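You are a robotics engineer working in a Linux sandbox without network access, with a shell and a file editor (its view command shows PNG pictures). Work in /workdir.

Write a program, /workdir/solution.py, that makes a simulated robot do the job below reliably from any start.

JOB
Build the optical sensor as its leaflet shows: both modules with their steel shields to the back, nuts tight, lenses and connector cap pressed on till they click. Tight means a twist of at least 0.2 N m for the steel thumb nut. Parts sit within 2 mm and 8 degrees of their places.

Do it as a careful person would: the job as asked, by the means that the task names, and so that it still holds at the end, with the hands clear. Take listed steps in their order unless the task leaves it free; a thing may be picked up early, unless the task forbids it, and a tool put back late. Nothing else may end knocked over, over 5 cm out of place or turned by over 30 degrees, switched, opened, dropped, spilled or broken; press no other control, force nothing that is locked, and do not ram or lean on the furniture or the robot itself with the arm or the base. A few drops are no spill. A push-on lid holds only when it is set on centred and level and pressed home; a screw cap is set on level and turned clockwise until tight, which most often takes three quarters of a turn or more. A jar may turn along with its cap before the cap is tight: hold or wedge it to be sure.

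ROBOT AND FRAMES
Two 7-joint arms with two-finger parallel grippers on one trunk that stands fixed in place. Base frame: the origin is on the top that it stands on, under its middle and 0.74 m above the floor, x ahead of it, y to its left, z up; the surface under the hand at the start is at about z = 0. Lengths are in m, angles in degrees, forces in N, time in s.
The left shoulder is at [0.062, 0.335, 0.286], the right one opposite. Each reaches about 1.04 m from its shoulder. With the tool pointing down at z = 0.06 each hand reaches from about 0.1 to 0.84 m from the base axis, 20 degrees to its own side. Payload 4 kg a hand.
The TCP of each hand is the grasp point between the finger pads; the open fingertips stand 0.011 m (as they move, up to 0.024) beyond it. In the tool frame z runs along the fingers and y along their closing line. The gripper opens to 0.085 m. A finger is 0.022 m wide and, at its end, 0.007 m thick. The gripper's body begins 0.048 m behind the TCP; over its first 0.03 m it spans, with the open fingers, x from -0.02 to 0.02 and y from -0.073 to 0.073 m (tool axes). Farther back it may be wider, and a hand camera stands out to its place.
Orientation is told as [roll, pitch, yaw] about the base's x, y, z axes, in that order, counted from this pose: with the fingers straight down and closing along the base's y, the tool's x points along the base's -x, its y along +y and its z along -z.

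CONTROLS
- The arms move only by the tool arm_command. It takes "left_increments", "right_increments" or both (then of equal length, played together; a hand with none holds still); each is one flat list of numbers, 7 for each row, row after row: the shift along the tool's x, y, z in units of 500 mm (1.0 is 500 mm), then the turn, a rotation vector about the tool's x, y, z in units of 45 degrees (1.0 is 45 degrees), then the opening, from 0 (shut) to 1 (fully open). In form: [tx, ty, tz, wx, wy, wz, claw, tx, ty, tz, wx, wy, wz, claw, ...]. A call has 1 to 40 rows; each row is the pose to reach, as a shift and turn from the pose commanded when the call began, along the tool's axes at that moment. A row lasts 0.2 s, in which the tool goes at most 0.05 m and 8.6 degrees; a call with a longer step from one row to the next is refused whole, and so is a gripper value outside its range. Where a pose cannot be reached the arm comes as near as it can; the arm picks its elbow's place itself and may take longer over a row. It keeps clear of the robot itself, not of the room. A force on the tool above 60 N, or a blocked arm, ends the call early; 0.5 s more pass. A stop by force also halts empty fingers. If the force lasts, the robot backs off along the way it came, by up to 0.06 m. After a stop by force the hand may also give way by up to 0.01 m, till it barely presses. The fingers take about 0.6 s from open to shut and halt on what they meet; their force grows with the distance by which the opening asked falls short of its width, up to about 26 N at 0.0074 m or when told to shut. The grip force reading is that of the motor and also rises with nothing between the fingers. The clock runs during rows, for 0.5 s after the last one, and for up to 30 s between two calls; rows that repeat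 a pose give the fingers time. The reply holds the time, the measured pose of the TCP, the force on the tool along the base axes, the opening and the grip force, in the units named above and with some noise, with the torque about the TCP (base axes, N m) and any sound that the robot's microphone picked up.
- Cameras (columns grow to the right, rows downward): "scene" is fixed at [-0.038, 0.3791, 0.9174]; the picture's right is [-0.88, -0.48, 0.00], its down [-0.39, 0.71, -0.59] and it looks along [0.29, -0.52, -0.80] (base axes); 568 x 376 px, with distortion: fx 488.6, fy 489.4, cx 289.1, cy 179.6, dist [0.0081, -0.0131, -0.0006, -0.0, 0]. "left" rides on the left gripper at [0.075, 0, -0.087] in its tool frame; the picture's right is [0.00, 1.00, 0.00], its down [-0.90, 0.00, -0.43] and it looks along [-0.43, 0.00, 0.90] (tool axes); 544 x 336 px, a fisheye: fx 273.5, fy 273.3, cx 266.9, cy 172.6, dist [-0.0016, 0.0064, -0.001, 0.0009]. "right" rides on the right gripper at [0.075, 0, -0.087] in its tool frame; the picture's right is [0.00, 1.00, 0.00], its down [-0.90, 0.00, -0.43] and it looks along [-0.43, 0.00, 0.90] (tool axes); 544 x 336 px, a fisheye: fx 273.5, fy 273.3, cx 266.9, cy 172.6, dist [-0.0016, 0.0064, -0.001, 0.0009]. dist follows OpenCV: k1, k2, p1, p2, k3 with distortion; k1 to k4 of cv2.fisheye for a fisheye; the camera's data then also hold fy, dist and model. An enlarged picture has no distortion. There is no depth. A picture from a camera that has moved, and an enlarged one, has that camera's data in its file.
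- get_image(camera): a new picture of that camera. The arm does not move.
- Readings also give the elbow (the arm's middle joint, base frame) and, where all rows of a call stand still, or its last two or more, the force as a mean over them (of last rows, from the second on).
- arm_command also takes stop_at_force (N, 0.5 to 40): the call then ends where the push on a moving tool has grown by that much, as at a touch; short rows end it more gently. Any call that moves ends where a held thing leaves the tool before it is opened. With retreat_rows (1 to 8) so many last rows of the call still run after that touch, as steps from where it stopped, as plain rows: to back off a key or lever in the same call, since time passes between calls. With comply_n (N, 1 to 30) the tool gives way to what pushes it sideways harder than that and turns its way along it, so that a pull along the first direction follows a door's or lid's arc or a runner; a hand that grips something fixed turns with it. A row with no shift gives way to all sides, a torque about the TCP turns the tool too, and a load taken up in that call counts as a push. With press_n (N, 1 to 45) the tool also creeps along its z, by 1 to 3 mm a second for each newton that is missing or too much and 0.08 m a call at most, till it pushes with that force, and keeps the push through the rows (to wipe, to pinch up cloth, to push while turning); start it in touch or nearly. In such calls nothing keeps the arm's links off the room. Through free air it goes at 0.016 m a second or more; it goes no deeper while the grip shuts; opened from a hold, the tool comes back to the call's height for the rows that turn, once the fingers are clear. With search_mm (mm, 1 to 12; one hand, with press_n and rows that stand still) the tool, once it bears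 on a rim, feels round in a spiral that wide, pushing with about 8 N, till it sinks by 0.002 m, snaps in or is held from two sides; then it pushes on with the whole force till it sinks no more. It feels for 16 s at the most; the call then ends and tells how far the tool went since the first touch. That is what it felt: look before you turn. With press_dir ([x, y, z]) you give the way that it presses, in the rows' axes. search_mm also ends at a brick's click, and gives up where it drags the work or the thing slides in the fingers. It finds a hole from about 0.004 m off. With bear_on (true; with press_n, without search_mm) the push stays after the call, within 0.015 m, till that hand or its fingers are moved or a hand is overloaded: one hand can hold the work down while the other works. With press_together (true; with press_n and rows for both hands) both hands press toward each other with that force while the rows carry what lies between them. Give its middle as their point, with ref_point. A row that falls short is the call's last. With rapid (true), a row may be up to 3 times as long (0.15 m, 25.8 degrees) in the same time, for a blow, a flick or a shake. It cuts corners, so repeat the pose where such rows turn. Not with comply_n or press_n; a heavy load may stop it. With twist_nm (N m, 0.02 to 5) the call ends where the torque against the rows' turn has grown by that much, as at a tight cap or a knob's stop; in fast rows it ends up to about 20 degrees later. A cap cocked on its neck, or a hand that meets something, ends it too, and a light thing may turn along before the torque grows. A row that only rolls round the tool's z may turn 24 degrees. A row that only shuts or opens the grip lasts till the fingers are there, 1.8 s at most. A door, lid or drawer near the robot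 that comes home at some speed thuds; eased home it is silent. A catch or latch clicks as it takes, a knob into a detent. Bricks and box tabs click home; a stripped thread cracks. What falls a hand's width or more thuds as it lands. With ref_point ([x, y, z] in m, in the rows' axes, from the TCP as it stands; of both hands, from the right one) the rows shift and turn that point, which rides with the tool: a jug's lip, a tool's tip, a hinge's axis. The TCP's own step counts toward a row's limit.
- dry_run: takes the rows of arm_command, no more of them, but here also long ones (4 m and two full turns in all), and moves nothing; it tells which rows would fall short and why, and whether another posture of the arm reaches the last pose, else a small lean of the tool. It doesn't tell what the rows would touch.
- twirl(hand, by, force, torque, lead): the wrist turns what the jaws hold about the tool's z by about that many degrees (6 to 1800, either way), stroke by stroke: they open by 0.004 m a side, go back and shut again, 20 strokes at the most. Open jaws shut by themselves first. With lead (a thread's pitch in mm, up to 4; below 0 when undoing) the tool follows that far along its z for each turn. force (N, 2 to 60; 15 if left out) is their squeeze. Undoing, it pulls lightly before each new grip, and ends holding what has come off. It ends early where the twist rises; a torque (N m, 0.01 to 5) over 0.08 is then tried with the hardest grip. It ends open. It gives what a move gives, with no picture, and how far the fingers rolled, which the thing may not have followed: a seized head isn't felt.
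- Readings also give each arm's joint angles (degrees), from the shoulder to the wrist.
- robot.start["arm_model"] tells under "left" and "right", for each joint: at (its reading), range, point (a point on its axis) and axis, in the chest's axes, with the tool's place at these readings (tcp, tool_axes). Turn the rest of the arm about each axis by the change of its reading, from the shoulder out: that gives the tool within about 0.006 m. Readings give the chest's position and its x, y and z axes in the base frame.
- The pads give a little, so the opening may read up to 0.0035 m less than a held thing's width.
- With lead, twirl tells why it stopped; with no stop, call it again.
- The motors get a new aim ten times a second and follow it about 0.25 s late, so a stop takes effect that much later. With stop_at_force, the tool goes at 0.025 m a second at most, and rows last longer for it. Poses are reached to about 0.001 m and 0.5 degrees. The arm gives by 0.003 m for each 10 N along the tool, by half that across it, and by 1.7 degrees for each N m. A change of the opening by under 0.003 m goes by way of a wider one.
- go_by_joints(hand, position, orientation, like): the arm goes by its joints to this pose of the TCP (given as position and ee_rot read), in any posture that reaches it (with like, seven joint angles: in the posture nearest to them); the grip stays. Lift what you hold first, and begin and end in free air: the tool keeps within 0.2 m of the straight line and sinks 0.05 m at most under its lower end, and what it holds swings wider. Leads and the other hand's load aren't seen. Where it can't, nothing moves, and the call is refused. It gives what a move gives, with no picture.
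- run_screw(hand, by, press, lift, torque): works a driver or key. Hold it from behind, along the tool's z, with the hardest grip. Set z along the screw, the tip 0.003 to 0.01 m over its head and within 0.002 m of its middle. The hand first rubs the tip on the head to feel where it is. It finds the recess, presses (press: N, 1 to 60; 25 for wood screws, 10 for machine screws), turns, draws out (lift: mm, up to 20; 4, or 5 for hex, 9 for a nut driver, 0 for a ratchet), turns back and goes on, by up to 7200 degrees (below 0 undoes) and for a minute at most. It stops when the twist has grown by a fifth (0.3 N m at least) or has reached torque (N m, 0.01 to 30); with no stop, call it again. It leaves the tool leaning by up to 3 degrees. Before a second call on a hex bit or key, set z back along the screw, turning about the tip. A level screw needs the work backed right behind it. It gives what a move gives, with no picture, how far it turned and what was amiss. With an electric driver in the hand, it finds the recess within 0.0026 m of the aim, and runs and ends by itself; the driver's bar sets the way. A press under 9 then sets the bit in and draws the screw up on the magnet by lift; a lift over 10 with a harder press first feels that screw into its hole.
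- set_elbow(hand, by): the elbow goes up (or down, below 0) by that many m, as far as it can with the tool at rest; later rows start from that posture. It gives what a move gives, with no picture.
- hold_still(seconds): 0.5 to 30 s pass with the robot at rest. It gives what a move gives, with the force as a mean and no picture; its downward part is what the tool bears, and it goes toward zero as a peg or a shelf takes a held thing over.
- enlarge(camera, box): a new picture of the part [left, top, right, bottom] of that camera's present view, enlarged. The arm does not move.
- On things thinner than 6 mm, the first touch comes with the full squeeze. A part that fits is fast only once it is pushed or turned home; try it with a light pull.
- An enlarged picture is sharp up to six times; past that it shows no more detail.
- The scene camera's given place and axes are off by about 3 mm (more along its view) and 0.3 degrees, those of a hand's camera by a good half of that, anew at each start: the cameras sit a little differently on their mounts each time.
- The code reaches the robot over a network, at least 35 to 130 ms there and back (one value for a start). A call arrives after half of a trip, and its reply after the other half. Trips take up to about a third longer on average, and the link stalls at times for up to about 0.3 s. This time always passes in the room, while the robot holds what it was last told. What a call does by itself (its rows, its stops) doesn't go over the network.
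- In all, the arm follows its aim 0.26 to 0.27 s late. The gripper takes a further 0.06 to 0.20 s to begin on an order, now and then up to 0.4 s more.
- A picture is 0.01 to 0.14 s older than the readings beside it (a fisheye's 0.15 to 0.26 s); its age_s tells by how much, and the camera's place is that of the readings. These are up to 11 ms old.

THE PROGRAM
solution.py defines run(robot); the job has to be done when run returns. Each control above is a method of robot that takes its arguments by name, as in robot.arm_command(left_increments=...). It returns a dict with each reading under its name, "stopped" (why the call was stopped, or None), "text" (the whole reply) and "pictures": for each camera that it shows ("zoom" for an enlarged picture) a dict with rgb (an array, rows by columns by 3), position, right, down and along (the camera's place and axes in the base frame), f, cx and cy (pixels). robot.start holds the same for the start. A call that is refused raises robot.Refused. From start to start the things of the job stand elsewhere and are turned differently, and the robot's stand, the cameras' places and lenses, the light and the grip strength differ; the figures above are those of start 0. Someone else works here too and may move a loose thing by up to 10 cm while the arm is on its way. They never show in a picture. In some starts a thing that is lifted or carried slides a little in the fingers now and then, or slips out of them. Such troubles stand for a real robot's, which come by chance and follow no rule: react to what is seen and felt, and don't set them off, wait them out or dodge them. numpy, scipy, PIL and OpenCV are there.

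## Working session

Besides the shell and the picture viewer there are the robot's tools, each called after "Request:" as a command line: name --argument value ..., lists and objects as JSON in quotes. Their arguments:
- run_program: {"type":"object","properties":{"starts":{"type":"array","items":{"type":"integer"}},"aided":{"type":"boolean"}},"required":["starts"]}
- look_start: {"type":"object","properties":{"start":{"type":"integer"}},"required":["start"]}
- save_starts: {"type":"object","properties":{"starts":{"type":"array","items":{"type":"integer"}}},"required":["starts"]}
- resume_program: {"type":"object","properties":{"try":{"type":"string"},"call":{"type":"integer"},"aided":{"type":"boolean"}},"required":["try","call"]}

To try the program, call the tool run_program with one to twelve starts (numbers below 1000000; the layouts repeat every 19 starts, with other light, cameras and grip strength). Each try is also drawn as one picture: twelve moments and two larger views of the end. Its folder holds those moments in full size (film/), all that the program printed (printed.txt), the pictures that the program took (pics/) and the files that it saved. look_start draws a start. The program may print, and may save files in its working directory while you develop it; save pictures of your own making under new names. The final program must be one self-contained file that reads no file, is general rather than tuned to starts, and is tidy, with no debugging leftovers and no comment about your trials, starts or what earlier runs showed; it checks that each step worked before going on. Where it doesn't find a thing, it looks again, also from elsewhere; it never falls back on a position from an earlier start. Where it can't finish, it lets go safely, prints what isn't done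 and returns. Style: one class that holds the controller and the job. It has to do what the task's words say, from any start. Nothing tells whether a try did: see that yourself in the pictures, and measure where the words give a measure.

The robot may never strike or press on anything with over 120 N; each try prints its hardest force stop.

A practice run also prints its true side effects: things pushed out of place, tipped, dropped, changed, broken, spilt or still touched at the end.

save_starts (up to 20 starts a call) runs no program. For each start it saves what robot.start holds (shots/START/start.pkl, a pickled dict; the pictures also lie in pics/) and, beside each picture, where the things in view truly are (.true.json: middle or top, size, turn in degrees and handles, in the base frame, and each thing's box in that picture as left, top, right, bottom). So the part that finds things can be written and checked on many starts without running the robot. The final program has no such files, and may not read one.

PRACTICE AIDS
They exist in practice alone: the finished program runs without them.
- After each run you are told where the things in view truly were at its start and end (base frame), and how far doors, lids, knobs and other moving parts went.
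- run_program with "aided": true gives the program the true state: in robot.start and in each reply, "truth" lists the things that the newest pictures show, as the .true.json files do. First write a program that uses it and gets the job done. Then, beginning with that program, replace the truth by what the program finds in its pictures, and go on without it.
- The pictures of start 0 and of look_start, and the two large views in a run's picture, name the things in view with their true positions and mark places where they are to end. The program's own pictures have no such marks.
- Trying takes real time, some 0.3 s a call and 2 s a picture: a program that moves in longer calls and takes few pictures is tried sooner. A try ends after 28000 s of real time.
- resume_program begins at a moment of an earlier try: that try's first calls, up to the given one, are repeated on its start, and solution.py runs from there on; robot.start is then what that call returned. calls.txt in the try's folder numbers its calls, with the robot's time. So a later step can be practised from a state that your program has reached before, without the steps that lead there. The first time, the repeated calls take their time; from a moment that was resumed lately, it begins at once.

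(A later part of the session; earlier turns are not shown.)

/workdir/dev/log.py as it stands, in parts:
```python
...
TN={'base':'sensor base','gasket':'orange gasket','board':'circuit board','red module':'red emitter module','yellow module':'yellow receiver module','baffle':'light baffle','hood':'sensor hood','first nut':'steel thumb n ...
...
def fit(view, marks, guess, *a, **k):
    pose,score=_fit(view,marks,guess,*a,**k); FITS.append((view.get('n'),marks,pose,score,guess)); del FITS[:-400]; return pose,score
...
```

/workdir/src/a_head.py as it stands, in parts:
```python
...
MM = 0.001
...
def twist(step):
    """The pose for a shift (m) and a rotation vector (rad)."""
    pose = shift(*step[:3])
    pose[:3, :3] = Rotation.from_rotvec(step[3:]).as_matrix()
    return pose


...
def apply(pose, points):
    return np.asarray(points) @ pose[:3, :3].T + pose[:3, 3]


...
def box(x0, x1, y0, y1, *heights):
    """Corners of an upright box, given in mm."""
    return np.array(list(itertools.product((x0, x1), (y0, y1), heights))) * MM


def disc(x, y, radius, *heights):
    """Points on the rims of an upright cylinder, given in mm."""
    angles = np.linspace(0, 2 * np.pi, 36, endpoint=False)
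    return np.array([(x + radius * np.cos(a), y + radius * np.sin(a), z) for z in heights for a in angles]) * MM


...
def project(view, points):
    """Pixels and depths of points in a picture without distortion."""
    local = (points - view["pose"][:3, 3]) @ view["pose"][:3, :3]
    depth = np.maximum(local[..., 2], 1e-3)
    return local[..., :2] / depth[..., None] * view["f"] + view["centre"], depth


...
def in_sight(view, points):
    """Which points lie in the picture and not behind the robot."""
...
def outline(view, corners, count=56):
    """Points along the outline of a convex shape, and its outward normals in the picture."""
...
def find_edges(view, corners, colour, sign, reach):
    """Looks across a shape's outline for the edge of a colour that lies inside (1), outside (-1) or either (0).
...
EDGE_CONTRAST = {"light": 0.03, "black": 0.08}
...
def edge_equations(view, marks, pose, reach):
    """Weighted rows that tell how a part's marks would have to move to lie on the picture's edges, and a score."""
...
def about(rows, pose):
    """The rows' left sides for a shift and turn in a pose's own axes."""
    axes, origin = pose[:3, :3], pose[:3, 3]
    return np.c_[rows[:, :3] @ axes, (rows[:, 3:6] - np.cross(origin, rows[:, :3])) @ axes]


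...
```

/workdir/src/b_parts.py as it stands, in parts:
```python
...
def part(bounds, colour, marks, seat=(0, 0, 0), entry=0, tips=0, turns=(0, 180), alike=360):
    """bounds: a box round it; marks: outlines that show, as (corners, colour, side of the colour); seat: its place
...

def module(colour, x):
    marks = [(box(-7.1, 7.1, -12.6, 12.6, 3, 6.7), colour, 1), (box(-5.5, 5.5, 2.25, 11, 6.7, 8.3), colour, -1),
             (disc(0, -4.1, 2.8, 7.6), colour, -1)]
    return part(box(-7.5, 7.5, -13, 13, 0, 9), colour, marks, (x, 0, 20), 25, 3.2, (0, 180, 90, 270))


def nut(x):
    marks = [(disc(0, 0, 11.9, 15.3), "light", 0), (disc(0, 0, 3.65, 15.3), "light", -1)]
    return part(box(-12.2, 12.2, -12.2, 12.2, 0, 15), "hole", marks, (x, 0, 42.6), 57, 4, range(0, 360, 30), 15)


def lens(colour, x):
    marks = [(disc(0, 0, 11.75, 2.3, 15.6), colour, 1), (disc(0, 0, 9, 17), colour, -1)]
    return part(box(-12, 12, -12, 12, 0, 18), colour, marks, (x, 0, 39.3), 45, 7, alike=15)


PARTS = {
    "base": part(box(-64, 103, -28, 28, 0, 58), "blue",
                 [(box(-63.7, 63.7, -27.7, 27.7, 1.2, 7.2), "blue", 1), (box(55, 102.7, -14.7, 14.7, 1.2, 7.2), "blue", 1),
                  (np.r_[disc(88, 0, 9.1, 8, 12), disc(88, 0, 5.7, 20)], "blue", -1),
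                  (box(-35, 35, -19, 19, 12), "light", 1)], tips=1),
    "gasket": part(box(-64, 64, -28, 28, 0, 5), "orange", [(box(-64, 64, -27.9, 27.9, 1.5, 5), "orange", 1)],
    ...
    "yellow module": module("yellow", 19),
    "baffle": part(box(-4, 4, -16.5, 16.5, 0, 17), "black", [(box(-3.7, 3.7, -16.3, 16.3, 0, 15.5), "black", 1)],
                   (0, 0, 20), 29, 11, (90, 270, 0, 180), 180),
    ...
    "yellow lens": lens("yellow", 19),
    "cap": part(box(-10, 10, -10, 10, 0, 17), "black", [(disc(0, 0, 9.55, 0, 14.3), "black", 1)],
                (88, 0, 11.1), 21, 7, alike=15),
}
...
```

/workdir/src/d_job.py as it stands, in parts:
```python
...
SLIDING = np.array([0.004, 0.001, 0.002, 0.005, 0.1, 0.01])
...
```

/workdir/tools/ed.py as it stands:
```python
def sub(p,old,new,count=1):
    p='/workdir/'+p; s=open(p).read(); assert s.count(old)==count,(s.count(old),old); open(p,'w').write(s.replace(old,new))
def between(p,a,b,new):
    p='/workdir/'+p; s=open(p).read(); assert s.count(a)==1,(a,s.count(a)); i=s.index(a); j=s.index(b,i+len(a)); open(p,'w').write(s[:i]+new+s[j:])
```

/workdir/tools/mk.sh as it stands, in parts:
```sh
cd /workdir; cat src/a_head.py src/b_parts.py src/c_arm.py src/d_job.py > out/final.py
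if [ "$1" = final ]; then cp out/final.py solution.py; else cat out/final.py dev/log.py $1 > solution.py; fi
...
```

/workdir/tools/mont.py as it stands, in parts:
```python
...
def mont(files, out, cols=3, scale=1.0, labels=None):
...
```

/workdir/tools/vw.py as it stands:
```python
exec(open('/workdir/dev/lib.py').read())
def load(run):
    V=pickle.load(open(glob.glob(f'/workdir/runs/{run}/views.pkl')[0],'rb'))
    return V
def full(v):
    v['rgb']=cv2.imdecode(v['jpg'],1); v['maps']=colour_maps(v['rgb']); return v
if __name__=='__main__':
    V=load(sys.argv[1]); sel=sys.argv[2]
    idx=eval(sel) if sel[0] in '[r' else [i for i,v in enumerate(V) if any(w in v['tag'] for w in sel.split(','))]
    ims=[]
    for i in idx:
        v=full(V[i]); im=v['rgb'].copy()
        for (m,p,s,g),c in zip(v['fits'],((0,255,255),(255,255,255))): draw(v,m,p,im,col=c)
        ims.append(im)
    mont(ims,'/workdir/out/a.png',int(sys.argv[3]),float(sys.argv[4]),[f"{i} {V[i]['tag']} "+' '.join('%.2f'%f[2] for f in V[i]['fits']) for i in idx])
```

View /workdir/out/a.png

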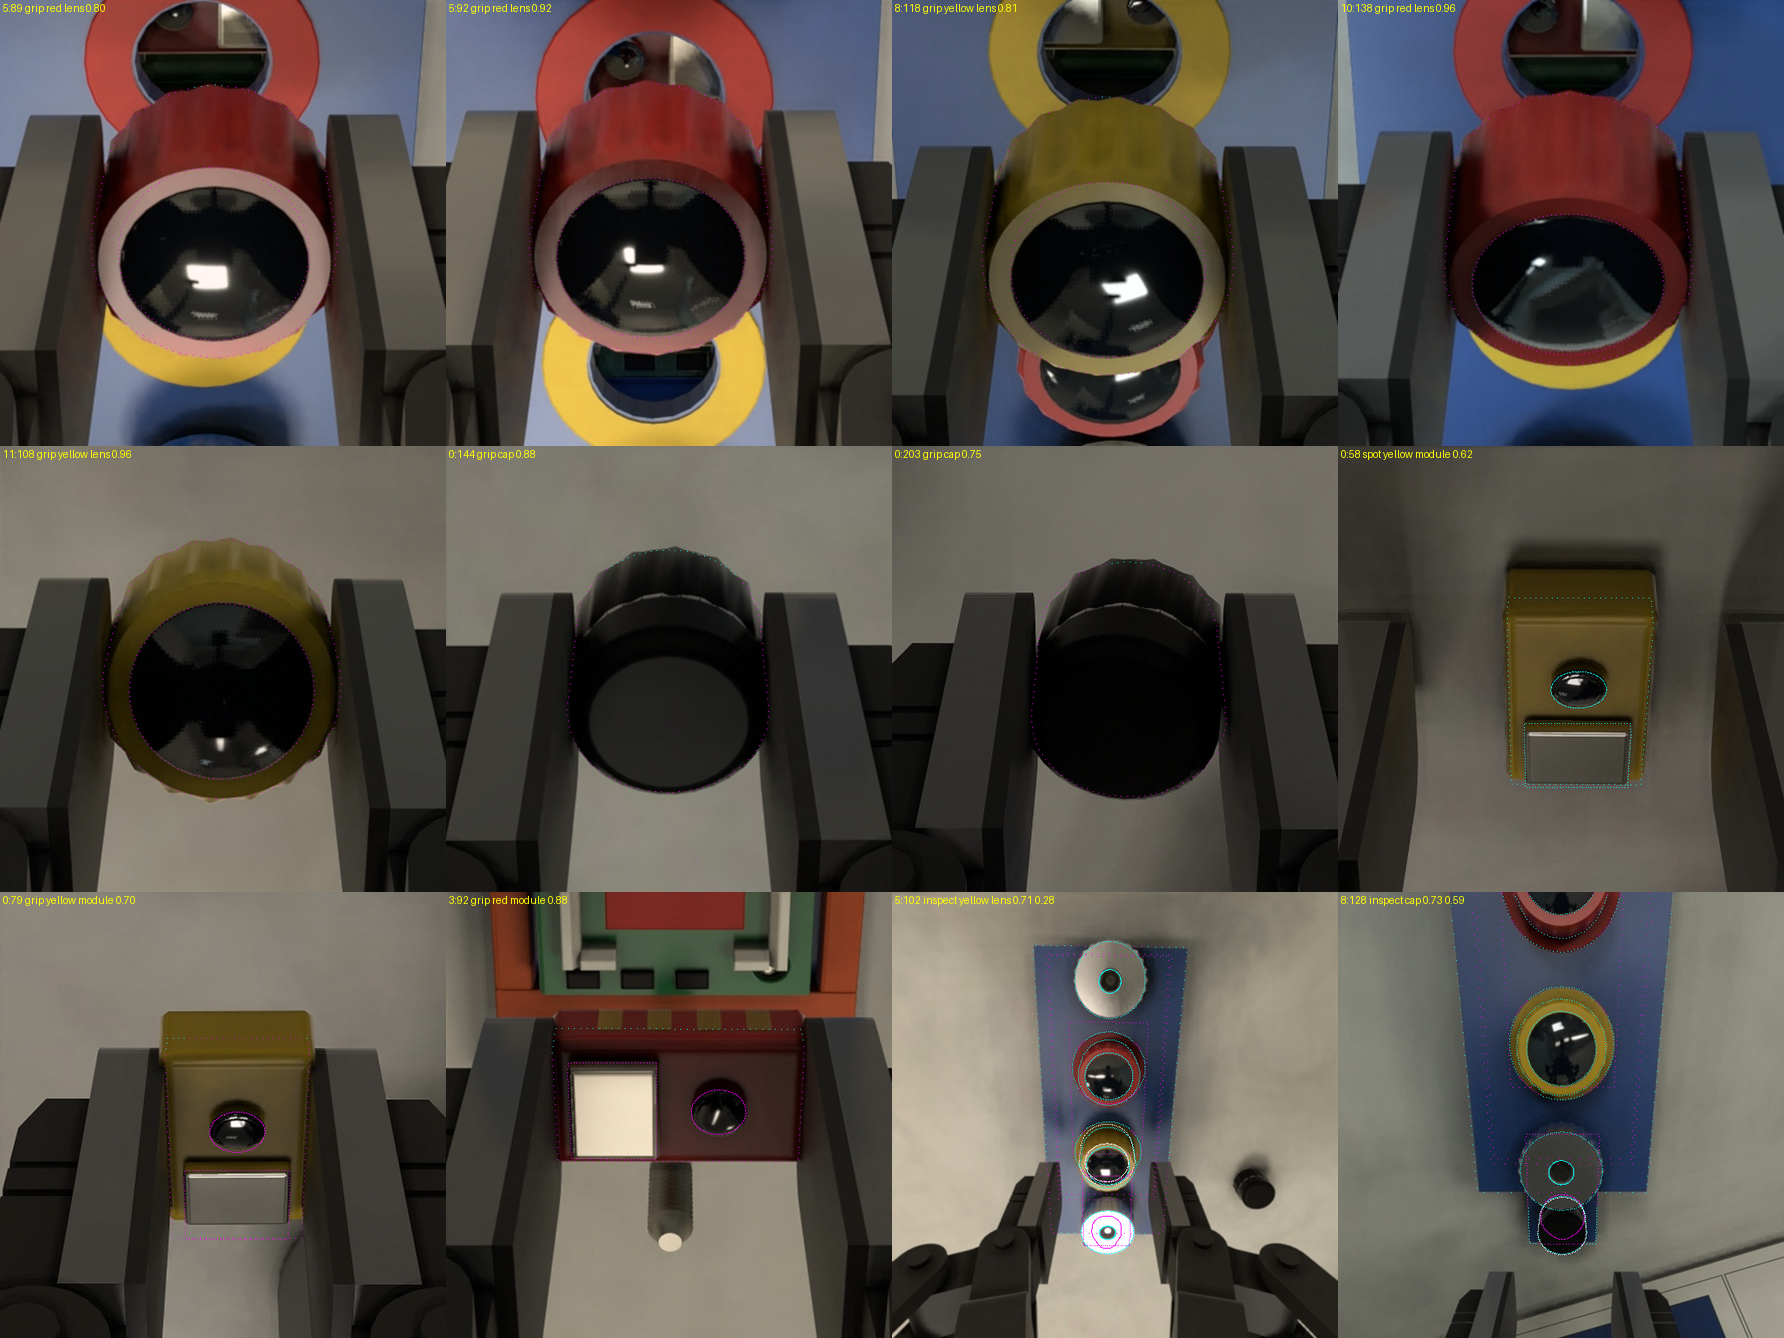

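```bash
cd /workdir; cat > dev/c6.py <<'EOF'
exec(open('/workdir/tools/vw.py').read().split("if __name__")[0])
D={}
for s in range(12):
    V=load(f'020_start{s}')
    for i,v in enumerate(V):
        w=v['tag'].split(' ',1)
        if w[0] in('spot','grip') and w[1]!='base': v['id']=f'{s}:{i}'; D.setdefault(w[1],[]).append(v)
pickle.dump(D,open('out/close.pkl','wb')); print({k:len(v) for k,v in D.items()})
ims=[];lab=[]
for n,g,ks in (('red lens',1.3,(0,3)),('yellow lens',1.3,(1,)),('cap',3.5,(0,4,7)),('baffle',3.5,(1,)),('yellow module',1.3,(5,))):
    L=[v for v in D[n] if v['tag'][0]=='s' and v['tool'][2,3]<0.06]
    for k in ks: ims.append(np.uint8(np.clip((full(L[k])['rgb']/255)**0.7*g*200,0,255))[60:-60,60:-60]); lab.append(L[k]['id'])
mont(ims,'out/a.png',4,1.05,lab)
EOF
python3 dev/c6.py
```

```text
{'gasket': 32, 'board': 72, 'red module': 39, 'yellow module': 42, 'baffle': 29, 'hood': 28, 'first nut': 30, 'second nut': 28, 'red lens': 30, 'yellow lens': 28, 'cap': 59}
```

View /workdir/out/a.png

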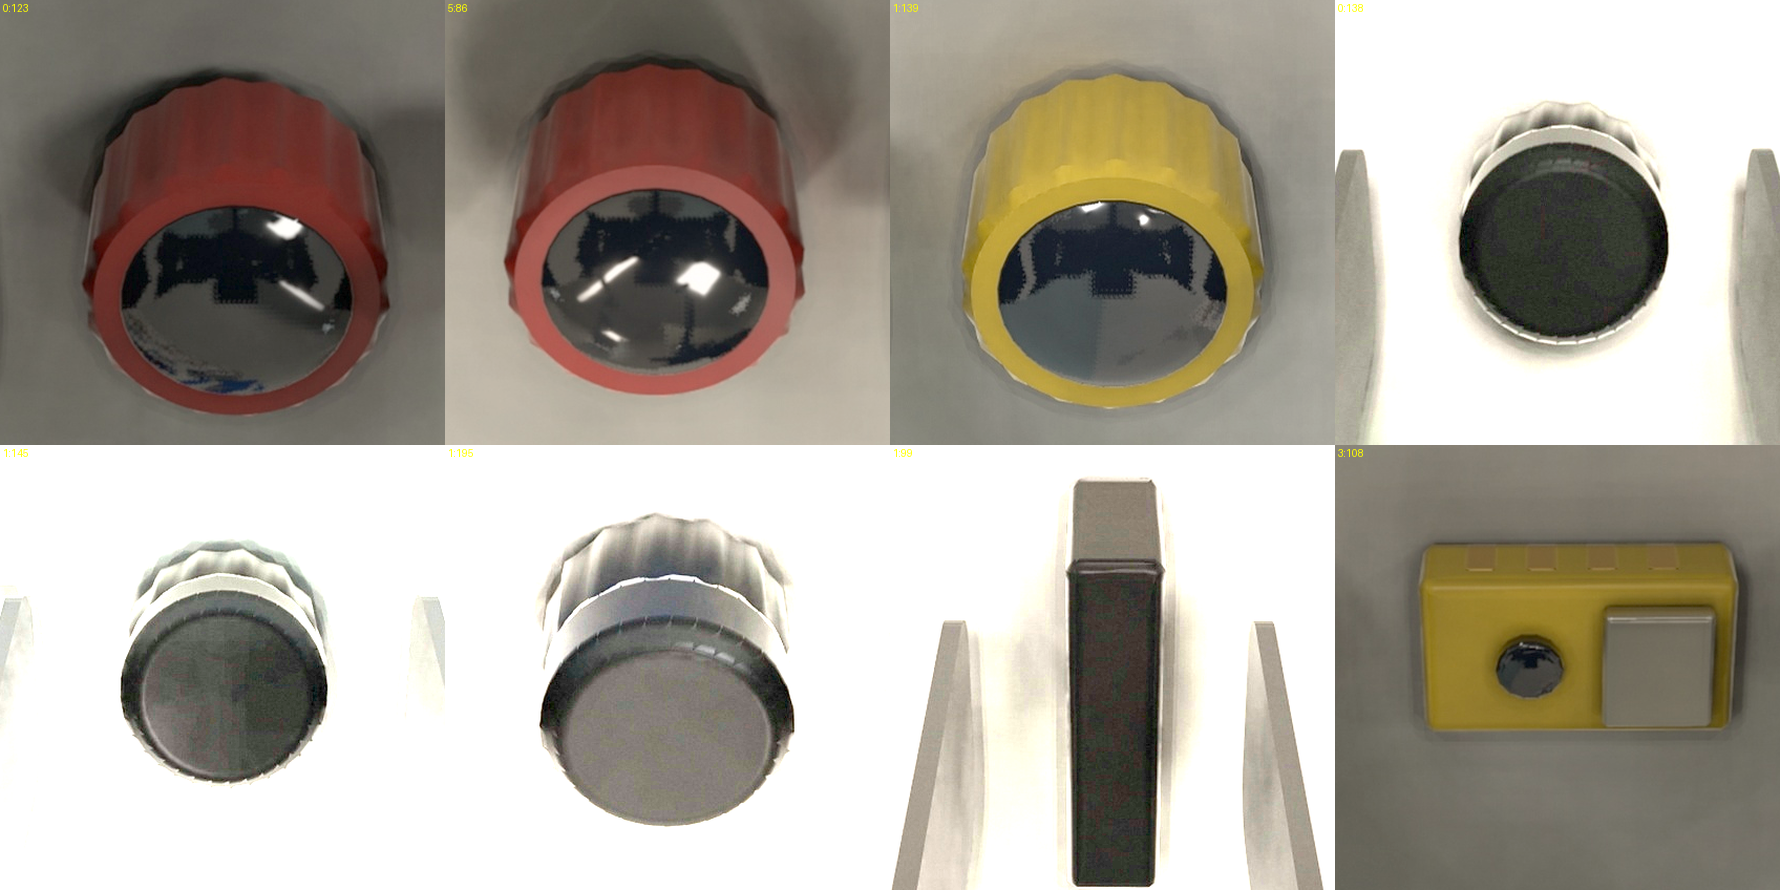

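```bash
cd /workdir; cat > dev/c7.py <<'EOF'
exec(open('/workdir/tools/vw.py').read().split("if __name__")[0])
from scipy.optimize import least_squares
D=pickle.load(open('out/close.pkl','rb'))
def pairs(name):
    L=D[name]; out=[]
    for a,b in zip(L,L[1:]):
        if a['tag'][0]=='s'==b['tag'][0] and a['id'].split(':')[0]==b['id'].split(':')[0] and int(b['id'].split(':')[1])==int(a['id'].split(':')[1])+1 and a['tool'][2,3]>b['tool'][2,3]+0.04 and b['fits'][0][2]>0.6:
            if np.allclose(a['pose']@np.linalg.inv(a['pose']),np.eye(4)): out.append((name,full(a),full(b)))
    return out
def joint(vs,marks,pose):
    for reach in (3,2,1.5,1,1):
        R=np.vstack([edge_equations(v,marks,pose,reach*MM)[0] for v in vs]); A=about(R,pose)
        pose=pose@twist(np.linalg.solve(A.T@A+np.diag(np.array([.05,.05,1e-5,1e-5,1e-5,.1])**-2),A.T@R[:,6]))
    return pose
def tune(names,make,th,sig=1.0,n=14):
    P=[p for nm in names for p in pairs(nm)[:n]]; th=np.array(th,float); th0=th.copy(); poses=[p[2]['fits'][0][1] for p in P]
    for it in range(5):
        H=np.eye(len(th))/sig**2*4; g=(th0-th)/sig**2*4; res=[]
        for k,(nm,a,b) in enumerate(P):
            col=PARTS[nm].colour; marks=make(th,col); poses[k]=pose=joint((a,b),marks,poses[k]); Js=[];As=[];rs=[]
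            for v in (a,b):
                for j,(c,colour,sign) in enumerate(marks):
                    pts,ways,off,con,pix=find_edges(v,apply(pose,c),colour,sign,(2 if it<2 else 1)*MM)
                    w=np.sqrt((in_sight(v,pts)&(con>EDGE_CONTRAST.get(colour,.05)))/(1+(off/.0003)**2))/0.4/2
                    u=project(v,pts)[0]; nrm=outline(v,apply(pose,c))[1]
                    sup=lambda cc:(project(v,apply(pose,cc))[0]@nrm.T).max(0)*project(v,pts)[1]/v['f']/MM
                    s0=sup(c); J=np.array([(sup(make(th+.05*e,col)[j][0])-s0)/.05 for e in np.eye(len(th))]).T
                    A=about(np.c_[ways,np.cross(pts,ways)],pose)[:,[0,1,5]]*[1,1,50]
                    Js.append(J*w[:,None]); As.append(A*w[:,None]); rs.append(off/MM*w); res+=list(np.abs(off[w>0])/MM)
            J,A,r=np.vstack(Js),np.vstack(As),np.concatenate(rs); Q=np.linalg.solve(A.T@A+np.eye(3)*.01,A.T)
            J=J-A@(Q@J); r=r-A@(Q@r); H+=J.T@J/4; g+=J.T@r/4
        th+=np.linalg.solve(H,g)
    print(names,len(P),th,'sd',np.sqrt(np.diag(np.linalg.inv(H))),'median',np.median(res).round(3),'>.5mm',np.mean(np.array(res)>.5).round(2)); return th
if __name__=='__main__':
    tune(['red lens','yellow lens'],lambda t,c:[(np.r_[disc(0,0,t[0],t[1],t[2]),disc(0,0,t[3],t[4])],c,1),(disc(0,0,t[5],t[6]),c,-1)],[11.8,2,14,11,17,9,17])
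    tune(['cap'],lambda t,c:[(np.r_[disc(0,0,t[0],t[1],t[2]),disc(0,0,t[3],t[4])],c,1)],[9.5,0,14,7.8,17])
    tune(['red module','yellow module'],lambda t,c:[(box(-t[0],t[0],-t[1],t[1],t[2],t[3]),c,1),(box(-t[4],t[4],t[5],t[6],t[7],t[8]),c,-1),(disc(0,t[9],t[10],t[11]),c,-1)],[7.4,12.9,.5,6.7,5.5,2.25,11,7,8.5,-4.1,2.8,7.6])
    tune(['baffle'],lambda t,c:[(box(-t[0],t[0],-t[1],t[1],t[2],t[3]),c,1)],[3.9,16.4,0,16.5])
    tune(['first nut','second nut'],lambda t,c:[(disc(0,0,t[0],t[1]),'light',0),(disc(0,0,t[2],t[3]),'light',-1)],[11.5,15,3.65,15])
EOF
time python3 dev/c7.py
```

```text
['red lens', 'yellow lens'] 16 [11.7   2.39 14.09 11.36 16.95  8.82 17.39] sd [0.09 0.34 0.48 0.14 0.29 0.05 0.25] median 0.136 >.5mm 0.05
['cap'] 14 [ 9.61 -0.36 14.53  7.99 17.1 ] sd [0.08 0.38 0.36 0.32 0.41] median 0.151 >.5mm 0.14
['red module', 'yellow module'] 23 [ 7.22 12.74  0.64  6.8   5.5   2.08 11.14  7.72  8.73 -4.01  2.68  8.6 ] sd [0.09 0.06 0.25 0.23 0.1  0.09 0.09 0.26 0.26 0.08 0.04 0.18] median 0.109 >.5mm 0.02
['baffle'] 9 [ 3.72 16.22  0.08 16.43] sd [0.06 0.19 0.47 0.44] median 0.099 >.5mm 0.04
['first nut', 'second nut'] 18 [11.91 14.99  3.82 15.  ] sd [0.05 0.21 0.04 0.21] median 0.064 >.5mm 0.02
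real	0m32.834s
user	0m30.488s
sys	0m2.159s
```

```bash
cd /workdir; python3 - <<'EOF'
import sys; sys.path.insert(0,'/workdir/tools')
from ed import *
B='src/b_parts.py'
between(B,'def module(colour, x):','    return part(','''def module(colour, x):
    marks = [(box(-7.2, 7.2, -12.75, 12.75, 0.6, 6.8), colour, 1), (box(-5.5, 5.5, 2.1, 11.1, 7.7, 8.7), colour, -1),
             (disc(0, -4, 2.7, 8.6), colour, -1)]
''')
sub(B,'[(disc(0, 0, 11.9, 15.3), "light", 0), (disc(0, 0, 3.65, 15.3), "light", -1)]','[(disc(0, 0, 11.9, 15), "light", 0), (disc(0, 0, 3.8, 15), "light", -1)]')
sub(B,'[(disc(0, 0, 11.75, 2.3, 15.6), colour, 1), (disc(0, 0, 9, 17), colour, -1)]','[(np.r_[disc(0, 0, 11.7, 2.4, 14.1), disc(0, 0, 11.3, 17)], colour, 1), (disc(0, 0, 8.8, 17.3), colour, -1)]')
sub(B,'box(-3.7, 3.7, -16.3, 16.3, 0, 15.5)','box(-3.7, 3.7, -16.2, 16.2, 0, 16.5)')
sub(B,'''"cap": part(box(-10, 10, -10, 10, 0, 17), "black", [(disc(0, 0, 9.55, 0, 14.3), "black", 1)],
                (88, 0, 11.1), 21, 7, alike=15),''','''"cap": part(box(-10, 10, -10, 10, 0, 17), "black",
                [(np.r_[disc(0, 0, 9.6, 0, 14.5), disc(0, 0, 8, 17)], "black", 1)], (88, 0, 11.1), 21, 7, alike=15),''')
EOF
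cat > dev/c8.py <<'EOF'
exec(open('/workdir/tools/vw.py').read().split("if __name__")[0])
D=pickle.load(open('out/close.pkl','rb'))
def d6(a,b):
    s=between(a,b); return np.r_[s[:3]*1000,np.degrees(s[3:])]
np.set_printoptions(precision=1)
for name in sys.argv[1].split(','):
    L=D[name]; part=PARTS[name]; out=[]
    for a,b in zip(L,L[1:]):
        if a['tag'][0]=='s' and b['tag'][0]=='g' and a['tool'][2,3]<0.06:
            full(a); full(b); p,s=fit(a,part.marks,a['fits'][0][1]); g=np.linalg.inv(a['tool'])@p
            g0=b['grip'].copy(); g0[0,3]=g[0,3]; g0[2,3]=g[2,3]
            v=dict(b,balls=np.zeros((0,4))); T=b['tool']
            q,s=fit(v,part.marks,T@g0,SLIDING,(5,4,3,2,1.5,1,1),T); g1=np.linalg.inv(T)@q
            tt=[t['tilt'] for t in b['truth'] if t['name']==TN[name] and t['centre'][2]>.04 and np.linalg.norm(t['centre']-T[:3,3])<.04]
            wt=np.degrees(np.arccos(min(1,q[2,2])))
            out.append(f"{b['id']} {(g1-g0)[:3,3]*1000} {d6(np.eye(4),g1@np.linalg.inv(g0))[4]:.1f} w{wt:.0f} t{tt} {s:.2f}".replace('  ',' '))
    print(name); print(' | '.join(out))
EOF
python3 dev/c8.py "red lens,yellow lens,cap,red module,yellow module,baffle,first nut,second nut"
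```

```text
red lens
0:126 [-0.8 -0.1 0.2] -1.2 w1 t[0] 0.92 | 1:136 [-1.2 0.3 0.2] -1.6 w1 t[0] 0.92 | 4:108 [-0.5 0.9 0.2] -1.6 w2 t[1] 0.94 | 5:89 [-0.3 0.8 -2. ] -9.4 w9 t[0] 0.84 | 8:108 [-0.1 0.1 -1.7] -9.2 w9 t[2] 0.82 | 10:135 [-0.8 -0.1 -0.5] -1.1 w1 t[3] 0.97 | 10:148 [-0.2 -0. -0. ] -1.0 w1 t[0] 0.93 | 11:104 [-0.8 -0.2 -1.9] -9.4 w9 t[2] 0.88
yellow lens
0:135 [ 0. -0.9 -0. ] -1.1 w1 t[1] 0.95 | 1:142 [-0.9 0.4 0.1] -0.9 w1 t[0] 0.95 | 4:114 [-1.1 -0.4 1.2] -1.1 w1 t[1] 0.94 | 5:98 [-1.  0.6 -1.9] -9.4 w9 t[0] 0.79 | 8:112 [-1.  0.6 -0.2] -1.0 w1 t[1] 0.96 | 8:118 [-1.2 0.4 -0.8] -9.7 w10 t[0] 0.82 | 10:154 [-0.3 0.9 0.2] -0.9 w1 t[1] 0.94 | 11:108 [-1.6 -1.2 2.2] -1.0 w1 t[1] 0.96
cap
0:139 [-0.2 0.3 -0.9] -0.1 w0 t[3] 0.82 | 0:144 [ 1.1 0.8 -0.5] -0.1 w0 t[0] 0.89 | 0:203 [ 0.3 0.8 -1.3] 2.2 w2 t[7] 0.75 | 0:244 [ 0.8 0.5 -1.3] 1.1 w1 t[0] 0.84 | 1:146 [ 0.2 0. -0.7] -0.4 w0 t[2] 0.93 | 1:151 [-0.8 0.3 0.5] -0.5 w1 t[1] 0.91 | 1:174 [-0.1 0.4 -0.9] -1.3 w1 t[3] 0.89 | 1:197 [ 0.4 0.2 -0.8] -0.7 w1 t[0] 0.96 | 4:119 [-0.1 1.2 -0.8] -0.9 w1 t[3] 0.84 | 4:142 [ 0.1 0.7 -0.1] -1.2 w1 t[2] 1.00 | 4:165 [-0.3 1. -0.3] -1.0 w1 t[0] 0.95 | 8:127 [-0. -0.1 -1. ] -1.3 w1 t[3] 0.86 | 10:159 [-1.3 0.3 -0.8] -0.7 w1 t[0] 0.84 | 10:200 [-1.5 0.2 -1.4] -0.2 w0 t[2] 0.84 | 10:241 [-1. -0.2 -1.5] 0.1 w0 t[1] 0.84
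red module
0:42 [-0.3 -1. -0.1] -1.0 w1 t[0] 0.99 | 0:55 [-1. -0.8 0.2] -0.9 w1 t[0] 0.99 | 1:84 [-1.5 1.1 -0.1] -1.2 w1 t[1] 0.86 | 1:90 [-0.2 -0.6 0.5] -1.1 w1 t[0] 0.95 | 3:86 [ 0.7 -0.8 0.2] 1.7 w2 t[0] 1.00 | 3:92 [ 1.7 0.4 -0. ] -0.3 w0 t[0] 0.93 | 4:42 [-0.7 0.9 -0.9] -2.1 w2 t[0] 0.96 | 5:42 [-1.3 -0.5 0.4] -0.9 w1 t[1] 0.95 | 8:65 [-0.7 -0.1 0.6] -0.7 w1 t[0] 0.99 | 10:46 [-1.2 -0.4 0.6] -1.3 w1 t[0] 0.95 | 11:65 [0.7 0. 0.5] -0.8 w1 t[0] 0.99
yellow module
0:79 [-1.9 -0.8 -0.4] -6.5 w7 t[1] 0.78 | 0:85 [-0.1 0.1 -0.1] 0.0 w0 t[0] 1.00 | 1:96 [-0.2 0.9 0.5] -0.6 w1 t[1] 0.99 | 3:98 [-1.3 0. -0. ] 0.6 w1 t[1] 0.91 | 3:111 [-1. -0.2 -0.1] -0.5 w1 t[1] 0.92 | 4:48 [-0.1 -0.9 0.6] -0.3 w0 t[1] 1.00 | 5:48 [ 0.3 -0.6 0.4] -0.3 w0 t[1] 0.99 | 8:71 [-0.6 -0.2 0.3] -0.3 w0 t[0] 0.94 | 10:50 [-0.3 0.3 0.4] 1.9 w2 t[0] 1.00 | 10:56 [0.7 0.6 0.5] -0.8 w1 t[0] 1.00 | 11:71 [-1.6 -0.1 -0.8] -0.5 w0 t[1] 0.95
baffle
0:91 [-0.6 -0.3 0.2] 0.0 w0 t[3] 0.80 | 1:102 [-0.9 -0.2 0.5] -0.2 w0 t[3] 1.00 | 3:117 [-0.7 -0.9 0.3] -0.1 w0 t[4] 0.95 | 4:54 [-1.2 0.4 0.4] -0.2 w0 t[3] 0.80 | 5:54 [-0.4 0.7 0.6] 0.1 w0 t[3] 0.98 | 8:77 [0.1 0.8 0.2] 0.5 w0 t[3] 1.00 | 10:60 [-0.7 0.6 -0.2] -3.2 w3 t[0] 1.00 | 10:66 [-0.3 -0.5 0.2] 0.1 w0 t[3] 0.70 | 11:80 [ 0. -0.7 -0.3] -0.2 w0 t[1] 0.98
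first nut
0:110 [ 0.1 0.4 -0.2] 0.4 w0 t[0] 0.99 | 1:124 [0.2 0.6 0.2] 0.4 w0 t[0] 0.99 | 3:136 [-0.3 1.1 -0.3] -0.1 w0 t[0] 0.96 | 4:72 [0.4 1.2 0.5] 0.6 w1 t[0] 1.00 | 4:96 [-0.4 0.6 -0. ] 0.3 w0 t[1] 0.95 | 5:77 [-0.1 0.6 -0.2] -0.4 w0 t[1] 0.92 | 8:96 [-0.4 1.  0.3] 0.6 w1 t[1] 0.97 | 10:123 [ 0.7 0.5 -0.7] 0.0 w0 t[1] 0.92 | 11:92 [ 0.6 0.1 -0.5] -0.1 w0 t[0] 1.00
second nut
0:114 [ 0.2 0.8 -0.3] -0.1 w0 t[1] 0.96 | 0:120 [ 0.4 0.3 -0.1] 0.1 w0 t[1] 1.00 | 1:130 [-0.3 0.2 0.2] 0.4 w0 t[0] 1.00 | 3:140 [ 0.7 -1.7 -0.1] -0.0 w0 t[] 0.40 | 4:102 [-0.  0.7 -0.1] 0.0 w0 t[1] 0.97 | 5:83 [ 0.  1.1 -0.3] -0.2 w0 t[1] 1.00 | 8:102 [ 0.6 -0.6 -0.4] -0.7 w1 t[1] 0.98 | 10:129 [-0.2 0.3 -0.6] -0.3 w0 t[0] 0.97 | 11:98 [-0.1 0.5 -0.3] 0.1 w0 t[1] 0.98
```

```bash
cd /workdir; cat > dev/c9.py <<'EOF'
exec(open('/workdir/tools/vw.py').read().split("if __name__")[0])
D=pickle.load(open('out/close.pkl','rb'))
def d6(a,b):
    s=between(a,b); return np.r_[s[:3]*1000,np.degrees(s[3:])]
np.set_printoptions(precision=1)
FIRM=np.array([.002,.001,.0005,.01,.003,.01]); LOOSE=np.array([.004,.001,.002,.03,.1,.01])
for name in sys.argv[1].split(','):
    L=D[name]; part=PARTS[name]; out=[]; marks=part.marks+([(disc(0,0,8.8,17.3),'black',1)] if 'lens' in name else [])
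    for b in L:
        if b['tag'][0]=='g':
            full(b); v=dict(b,balls=np.zeros((0,4))); T=b['tool']; g0=b['grip']; o=b['id']
            for fr,re in ((FIRM,(3,2,1.5,1,1)),(LOOSE,(4,3,2,1.5,1,1))):
                q,s=fit(v,marks,T@g0,fr,re,T); g1=np.linalg.inv(T)@q; r=d6(np.eye(4),g1@np.linalg.inv(g0))
                o+=f" {(g1-g0)[:3,3]*1000} {r[3:5]} {s:.2f};"
            tt=[t['tilt'] for t in b['truth'] if t['name']==TN[name] and t['centre'][2]>.04 and np.linalg.norm(t['centre']-T[:3,3])<.04]
            out.append((o+f" w{np.degrees(np.arccos(min(1,q[2,2]))):.0f} t{tt}").replace('  ',' '))
    print(name); print('\n'.join(out))
EOF
python3 dev/c9.py "red lens,yellow lens,baffle,yellow module"
```

```text
red lens
0:126 [-0. -0.1 -0.1] [-0. -0.] 0.92; [-0.5 -0.1 0.1] [ 0.2 -1.3] 0.89; w1 t[0]
0:129 [-0.2 0.1 0.2] [-0. 0.] 0.92; [ 1.2 0.1 -0.3] [-0.1 3.9] 0.94; w4 t[5]
1:136 [-0.  0.4 -0.1] [-0.1 -0. ] 0.88; [-0.7 0.5 0.1] [-0.4 -1.7] 0.86; w2 t[0]
4:108 [ 0.5 0.9 -0.1] [-0.1 -0. ] 0.94; [ 0.  1.1 -0.1] [-0.8 -1.7] 0.95; w2 t[1]
5:89 [ 0.4 0.9 -0.2] [-0. -0.] 0.96; [ 0.3 0.9 -0.4] [-0.1 -1. ] 0.95; w1 t[0]
5:92 [-0.5 -0.1 0.3] [-0. 0.] 0.76; [ 0.5 -0.  0.7] [-0.1 5.8] 0.92; w6 t[7]
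8:108 [ 0.8 0.2 -0.3] [ 0.1 -0. ] 0.95; [ 0.9 -0. -0.6] [ 0.8 -0.8] 0.95; w1 t[2]
10:135 [-0.2 -0.1 -0.3] [ 0.1 -0. ] 0.97; [-0.3 -0.3 -0.6] [ 0.9 -1.4] 0.96; w2 t[3]
10:138 [-0.3 -0.3 0. ] [-0. 0.] 0.69; [ 1.1 -0.3 0.1] [-0. 8.] 0.93; w8 t[10]
10:141 [0. 0.1 0.2] [-0.1 0.1] 0.89; [0.8 0.2 0.2] [-0.3 3. ] 0.98; w3 t[4]
10:142 [0.1 0.5 0.2] [-0. 0.] 0.95; [0.4 0.6 0.3] [-0.3 1.6] 0.95; w2 t[3]
10:148 [ 0.7 -0. -0.1] [-0. -0.] 0.91; [ 0.4 0. -0. ] [-0.1 -0.9] 0.93; w1 t[0]
11:104 [-0.1 -0.2 -0.2] [-0.1 -0. ] 0.98; [-0.3 -0.1 -0.5] [-0.4 -1.3] 0.98; w2 t[2]
yellow lens
0:135 [ 1. -1. -0.2] [ 0.2 -0. ] 0.95; [ 0.7 -1.1 -0.4] [ 0.9 -1.4] 0.97; w2 t[1]
1:142 [ 0.1 0.4 -0.1] [-0.1 -0. ] 0.88; [-0.2 0.6 0. ] [-0.5 -1. ] 0.88; w1 t[0]
4:114 [ 0.3 -0.4 0.1] [-0. -0.] 0.93; [-0.7 -0.4 0.9] [-0.2 -1.5] 0.95; w2 t[1]
5:98 [-0.2 0.6 -0.2] [-0.1 -0. ] 0.95; [-0.3 0.7 -0.3] [-0.4 -0.8] 0.96; w1 t[0]
5:101 [-0.7 0.1 0.3] [-0.1 0. ] 0.79; [0.3 0.1 0.8] [-0.2 5.4] 0.95; w5 t[6]
8:112 [-0.4 0.7 -0.2] [ 0. -0.] 0.96; [-0.5 0.6 -0.6] [ 0.1 -1.4] 0.97; w2 t[1]
8:118 [0.1 0.4 0.1] [-0.1 -0. ] 0.95; [-0.5 0.5 0.4] [-0.4 -0.9] 0.96; w1 t[0]
8:121 [-0.1 -0.2 0.1] [-0.1 -0. ] 0.95; [-0.5 -0.1 0.5] [-0.6 -0.5] 0.95; w1 t[0]
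10:154 [ 0.3 0.9 -0.2] [-0. -0.] 0.96; [ 0.1 0.9 -0.3] [-0.1 -1.2] 0.95; w1 t[1]
11:108 [ 0.1 -1.2 0.5] [ 0.1 -0. ] 0.93; [-1.3 -1.4 2. ] [ 0.8 -1.3] 0.96; w2 t[1]
baffle
0:91 [-0.3 -0.4 0. ] [ 0.1 -0. ] 0.80; [-0.3 -0.6 0.1] [0.9 0.1] 0.80; w1 t[3]
1:102 [-0.4 -0.2 0.1] [-0.1 0. ] 1.00; [-0.6 -0.1 0.4] [-0.5 -0.1] 1.00; w1 t[3]
1:105 [0.4 0.2 0.1] [-0.1 0. ] 0.98; [0. 0.4 0.8] [-0.7 0.7] 1.00; w1 t[3]
3:117 [-0.3 -0.8 0. ] [-0. -0.] 0.95; [-0.5 -0.8 0.3] [-0.1 0.1] 0.95; w0 t[4]
4:54 [-0.5 0.4 0.1] [-0.1 -0. ] 0.82; [-0.8 0.6 0.5] [-0.9 0.1] 0.82; w1 t[3]
5:54 [0.4 0.8 0.1] [-0.2 0. ] 0.98; [0.1 1. 0.6] [-1.2 0.5] 1.00; w1 t[3]
8:77 [0.4 0.8 0.1] [-0.2 0. ] 1.00; [0.4 1.1 0.2] [-1.1 0.6] 1.00; w1 t[3]
10:60 [0.2 0.6 0.1] [-0.1 -0. ] 0.75; [-0.4 0.6 -0.1] [-0. -3.3] 1.00; w3 t[0]
10:66 [ 0.2 -0.5 0. ] [0.1 0. ] 0.73; [ 0.2 -0.8 0.1] [1. 0.4] 0.71; w1 t[3]
11:80 [ 1.1 -0.8 0.1] [0.2 0. ] 1.00; [ 1.1 -0.9 0.3] [0.8 1. ] 0.98; w1 t[1]
yellow module
0:79 [ 0.3 -0.8 -0. ] [ 0.1 -0. ] 0.71; [-0.8 -0.9 -0.6] [ 0.6 -6.5] 0.78; w7 t[1]
0:85 [ 0.4 0.2 -0. ] [-0.1 0. ] 1.00; [ 0.5 0.2 -0.1] [-0.3 0. ] 1.00; w0 t[0]
1:96 [0.8 0.9 0.2] [-0.2 -0. ] 0.99; [0.4 1.1 0.6] [-1. -0.6] 1.00; w1 t[1]
3:98 [-0.7 0. -0. ] [-0.1 0. ] 0.91; [-0.6 0.1 -0. ] [-0.3 0.6] 0.91; w1 t[1]
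3:101 [ 0.5 -0.4 0.1] [-0. -0.] 0.90; [-0. -0.4 0.5] [-0.1 -2. ] 0.93; w2 t[2]
3:104 [0.6 0.1 0.1] [-0.1 -0. ] 0.92; [-0.1 0.1 0.8] [-0.4 -2.6] 0.94; w3 t[3]
3:105 [ 1.2 -0.7 0. ] [ 0. -0.] 0.98; [ 0.8 -0.6 0.2] [-0.1 -2.7] 0.99; w3 t[3]
3:111 [-0.3 -0.2 -0. ] [ 0.2 -0. ] 0.91; [-0.4 -0.3 0.1] [ 0.8 -0.3] 0.92; w1 t[1]
4:48 [ 0.8 -0.9 0.2] [0. 0.] 1.00; [ 0.4 -0.9 0.7] [ 0.1 -0.2] 1.00; w0 t[1]
5:48 [ 1. -0.6 0.1] [0.1 0. ] 0.99; [ 0.7 -0.6 0.5] [ 0.4 -0.3] 0.99; w0 t[1]
8:71 [ 0.3 -0.2 0.1] [ 0.1 -0. ] 0.94; [ 0.1 -0.3 0.3] [ 0.4 -0.2] 0.94; w0 t[0]
10:50 [0.1 0.3 0.2] [-0.1 0. ] 0.99; [-0.1 0.3 0.7] [-0.4 1.7] 0.99; w2 t[0]
10:56 [1.7 0.6 0.2] [-0. -0.] 1.00; [1.3 0.6 0.7] [-0.1 -0.7] 1.00; w1 t[0]
11:71 [-1.2 -0. -0.2] [-0. -0.] 0.96; [-0.9 -0. -0.8] [-0.2 -0.4] 0.94; w0 t[1]
11:74 [ 1.2 -0.4 -0. ] [ 0. -0.] 0.92; [ 1. -0.5 -0.1] [ 0.2 -1.9] 0.89; w2 t[2]
```

```bash
cd /workdir; for p in gasket board "red module" "yellow module" baffle hood "first nut" "second nut" "red lens" "yellow lens" cap; do echo -n "$p: "; grep -h "lowered $p" runs/020_*/log.txt | sed 's/.*\[//; s/\]//' | awk '{printf "%s ",$3}'; echo; done; grep -h "aim err" runs/020_*/log.txt | sed 's/.*\[//; s/\]//' | python3 -c "
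import sys,numpy as np
a=np.array([[float(x) for x in l.split()] for l in sys.stdin]); a=a[np.abs(a[:,:3]).max(1)<3]; print(len(a),a.mean(0).round(2),a.std(0).round(2),[np.corrcoef(a[1:,k],a[:-1,k])[0,1].round(2) for k in range(6)])"; grep -A14 "seat red module" runs/020_start0/log.txt | head -16 | cut -c1-150; grep -A22 "seat cap" runs/020_start8/log.txt | cut -c1-150;  grep -h twi runs/020_start[08]/log.txt | cut -c1-230 | grep "\. twi" | head -8
```

```text
gasket: -0.3 0.2 0.2 0.1 0.6 -0.4 0.3 -0.3 0.2 -0.1 
board: -0.3 -0.3 0.4 -0.3 0.1 -0.1 0.2 -0.5 
red module: -1.7 -1.6 -2. -0.7 -1.1 -1.2 -1.2 -0.5 -1.1 -0.5 -1.3 
yellow module: -1.2 -0.6 -0.5 -1.6 -1.4 -1.7 -2. -1.6 -1.4 -1.2 -0.6 -1.5 
baffle: -0.5 -4. -0.4 -0.4 -0.3 -0.5 -0.7 -0.2 -0.8 
hood: -0.6 -0.8 -0.2 -0.7 0.7 1. 0. 0.7 
first nut: -6.3 -5.9 -6.8 -6.8 -6.1 -5.7 -6.6 -6.2 
second nut: -6.5 -6.2 -6.5 -6.7 -6.3 -6.5 -6.6 
red lens: -2. 0.3 0.1 -1.4 -2.5 -2.6 -0.2 -0.9 -0.1 -3. -0.4 -1.1 
yellow lens: 0. 0. -0.3 1.1 -2.7 -0.5 -1.8 0.3 
cap: -1.4 
1823 [ 0.01 -0.01 -0.01  0.   -0.02 -0.01] [0.54 0.53 0.59 0.13 0.14 0.14] [np.float64(0.23), np.float64(0.22), np.float64(0.23), np.float64(0.54), np.float64(0.58), np.float64(0.54)]
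  194 #120 seat red module v41 s=0.73 moved [0.1 0.3 0.2] T[ 0.6 -0.6 -0.   0.2] tilt 0
  195 #121    . arm r  [ 398.7 -147.8   96.3] F [-0.5, 0.4, -1.3] w26.0 g26  
  195 #121    . aim err [-0.3 -0.3  0.4  0.1 -0.1 -0.2]
  196 #123 grip red module v42 s=0.94 [ 0.1 -1.  -0.2] [ 0.1  2.3 -0.1] T[ 0.9 -1.3  0.2 -0.5] tilt 0
  199 #124    . arm r {'stop_at_force': 4} [ 399.9 -147.9   53.3] F [0.3, 0.1, -0.6] w26.0 g26  
  199 #124    . aim err [-0.5 -0.4  0.2  0.3  0.1  0.1]
  200 #125    . arm r  [ 401.  -147.5   53.1] F [-0.4, 0.6, -0.5] w26.0 g26  
  200 #125    . aim err [ 0.1 -0.3  0.5  0.   0.1 -0.2]
  201 #126    . arm r {'stop_at_force': 4} [ 400.9 -148.2   49.2] F [-0.2, 0.1, -0.3] w26.0 g26  stopped in row 6 (right hand): the force on the tool 
  203 #127    . arm r {'stop_at_force': 9} [ 400.4 -148.2   48.2] F [-0.6, -0.8, 1.2] w26.0 g26  stopped in row 5 (right hand): the force on the tool 
  203 #127 lowered red module: off [-0.4  0.2 -1.7 -0.3  0.  -0.4]
  205 #128    . arm r  [ 401.4 -147.4   95.6] F [0.2, 0.1, 0.4] w26.0 g26  
  205 #128    . aim err [ 0.5 -0.1  0.9  0.   0.1 -0.2]
  206 #129    . go_ r  [ 370.9 -174.8   98.3] F [0.3, 0.2, -0.2] w26.0 g26  
  208 #131 spot base v43 s=0.83 moved [-0.2 -0.2  0.2] T[ 0.3 -1.1 -0.   0.2] tilt 0
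  209 #133 seat red module v44 s=0.73 moved [0.1 0.2 0.2] T[ 0.5 -0.8 -0.   0.4] tilt 0
 1014 #464 seat cap v126 s=0.45 moved [-0.3  0.1 -0.4] T[-0.9  0.8 -0.   0.2] tilt 0
 1016 #465    . arm l  [ 477.9 -226.4   99.6] F [0.6, -0.5, 0.0] w19.9 g34  
 1016 #465    . aim err [ 1.4 -1.1  1.2 -0.1  0.  -0. ]
 1017 #467 grip cap v127 s=0.88 [ 0.9 -0.1 -1.8] [0.  0.4 0. ] T[-1.1  0.   1.8  0. ] tilt 3
 1020 #468    . arm l {'stop_at_force': 4} [ 480.9 -225.    52.5] F [-0.3, 0.4, 0.2] w19.9 g34  
 1020 #468    . aim err [-0.2  1.2 -0.5  0.2 -0.  -0.1]
 1021 #469    . arm l  [ 479.6 -226.3   50.8] F [0.4, 0.0, 0.4] w19.9 g33  
 1021 #469    . aim err [ 0.3  0.7  0.6 -0.1 -0.2 -0.1]
 1024 #470    . arm l {'stop_at_force': 8} [ 480.  -226.9   43.2] F [0.0, 0.3, 0.3] w19.9 g34  stopped in row 11 (left hand): the force on the tool ch
 1026 #471    . arm l {'stop_at_force': 14} [ 479.7 -227.    41.5] F [0.6, -0.2, 1.2] w19.9 g34 snap stopped in row 7 (left hand): the force on the to
 1026 #471 lowered cap: off [ 0.2 -1.1 -1.4 -0.3 -0.2 -0.1]
 1028 #472    . arm l  [ 479.1 -227.7   41.7] F [-0.2, -0.6, 0.6] w28.9 g0  
 1028 #472    . aim err [ 0.2 -0.8 -0.2  0.  -0.2 -0.2]
 1029 #473    . arm l  [ 479.3 -227.9   51.6] F [0.1, -0.3, 0.7] w28.9 g0  
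 1029 #473    . aim err [-0.  -0.9 -0.1  0.  -0.3 -0.1]
 1030 #474    . arm l  [ 479.8 -225.9   94.8] F [-0.2, 0.5, 0.0] w28.9 g0  
 1030 #474    . aim err [ 0.2  1.1  0.2  0.  -0.2 -0.1]
 1031 #476 inspect cap v128 s=0.73/0.59 base [ 0.1  0.2 -0.5] own [ 0.4 -0.  -4.7] T[-0.6  0.4 -0.   0. ] tilt 0 T[-0.4 -0.1 -0.9 -0. ] tilt 0
 1040 #477    . go_ l  [429.7 264.6 579.2] F [0.2, -0.5, 0.8] w28.9 g0  
 1041 #478    . arm l  [429.7 264.7 579.1] F [-0.1, 0.8, -0.2] w0.0 g28  
 1041 #478    . aim err [0.3 0.1 0.1 0.  0.1 0. ]
 1041 #478 cpu 50.182734497
  610 #382    . twi l {'by': 900, 'torque': 0.3} [ 424.5 -124.5   74.7] F [-0.6, 0.9, -0.2] w37.1 g0   880.0 [29.8, 58.4, -46.4, 73.3, 43.4, 65.5, 156.9]
  682 #383    . twi l {'by': 900, 'torque': 0.3} [ 425.1 -124.9   73.3] F [-0.2, 0.6, 0.2] w37.1 g0   900.0 [28.3, 59.5, -49.0, 73.3, 45.0, 65.9, 156.4]
  746 #384    . twi l {'by': 900, 'torque': 0.3} [ 425.  -124.5   72. ] F [0.4, -1.0, 0.6] w36.3 g0   453.0 [42.8, 50.8, -16.3, 74.7, 15.5, 55.8, 28.9]
  758 #385    . twi l {'by': 900, 'torque': 0.23} [ 425.  -124.4   72. ] F [0.5, -0.6, 0.0] w37.2 g0  the twist at the wrist rose to the torque asked for 1.0 [42.1, 51.1, -18.0, 74.5, 17.3, 56.3, 34.9]
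  895 #436    . twi l {'by': 900, 'torque': 0.3} [ 348.2 -195.1   74.2] F [0.9, -0.2, 0.0] w37.8 g0   890.0 [41.2, 60.3, -46.3, 68.7, 43.6, 67.9, 159.3]
  967 #437    . twi l {'by': 900, 'torque': 0.3} [ 349.3 -194.8   72.2] F [-0.8, 0.3, 0.9] w37.0 g0   900.0 [40.0, 61.0, -48.3, 69.1, 45.1, 67.9, 159.0]
 1031 #438    . twi l {'by': 900, 'torque': 0.3} [ 348.4 -195.6   70.8] F [1.3, -0.2, 0.0] w35.8 g0  the twist at the wrist rose to the torque asked for 474.0 [54.7, 52.3, -13.1, 70.7, 12.3, 57.3, 14.8]
  498 #309    . twi l {'by': 900, 'torque': 0.3} [ 348.8 -180.1   75.7] F [0.3, -0.5, -0.4] w36.7 g0   830.0 [38.5, 59.4, -48.0, 72.0, 44.2, 66.8, 164.3]
```

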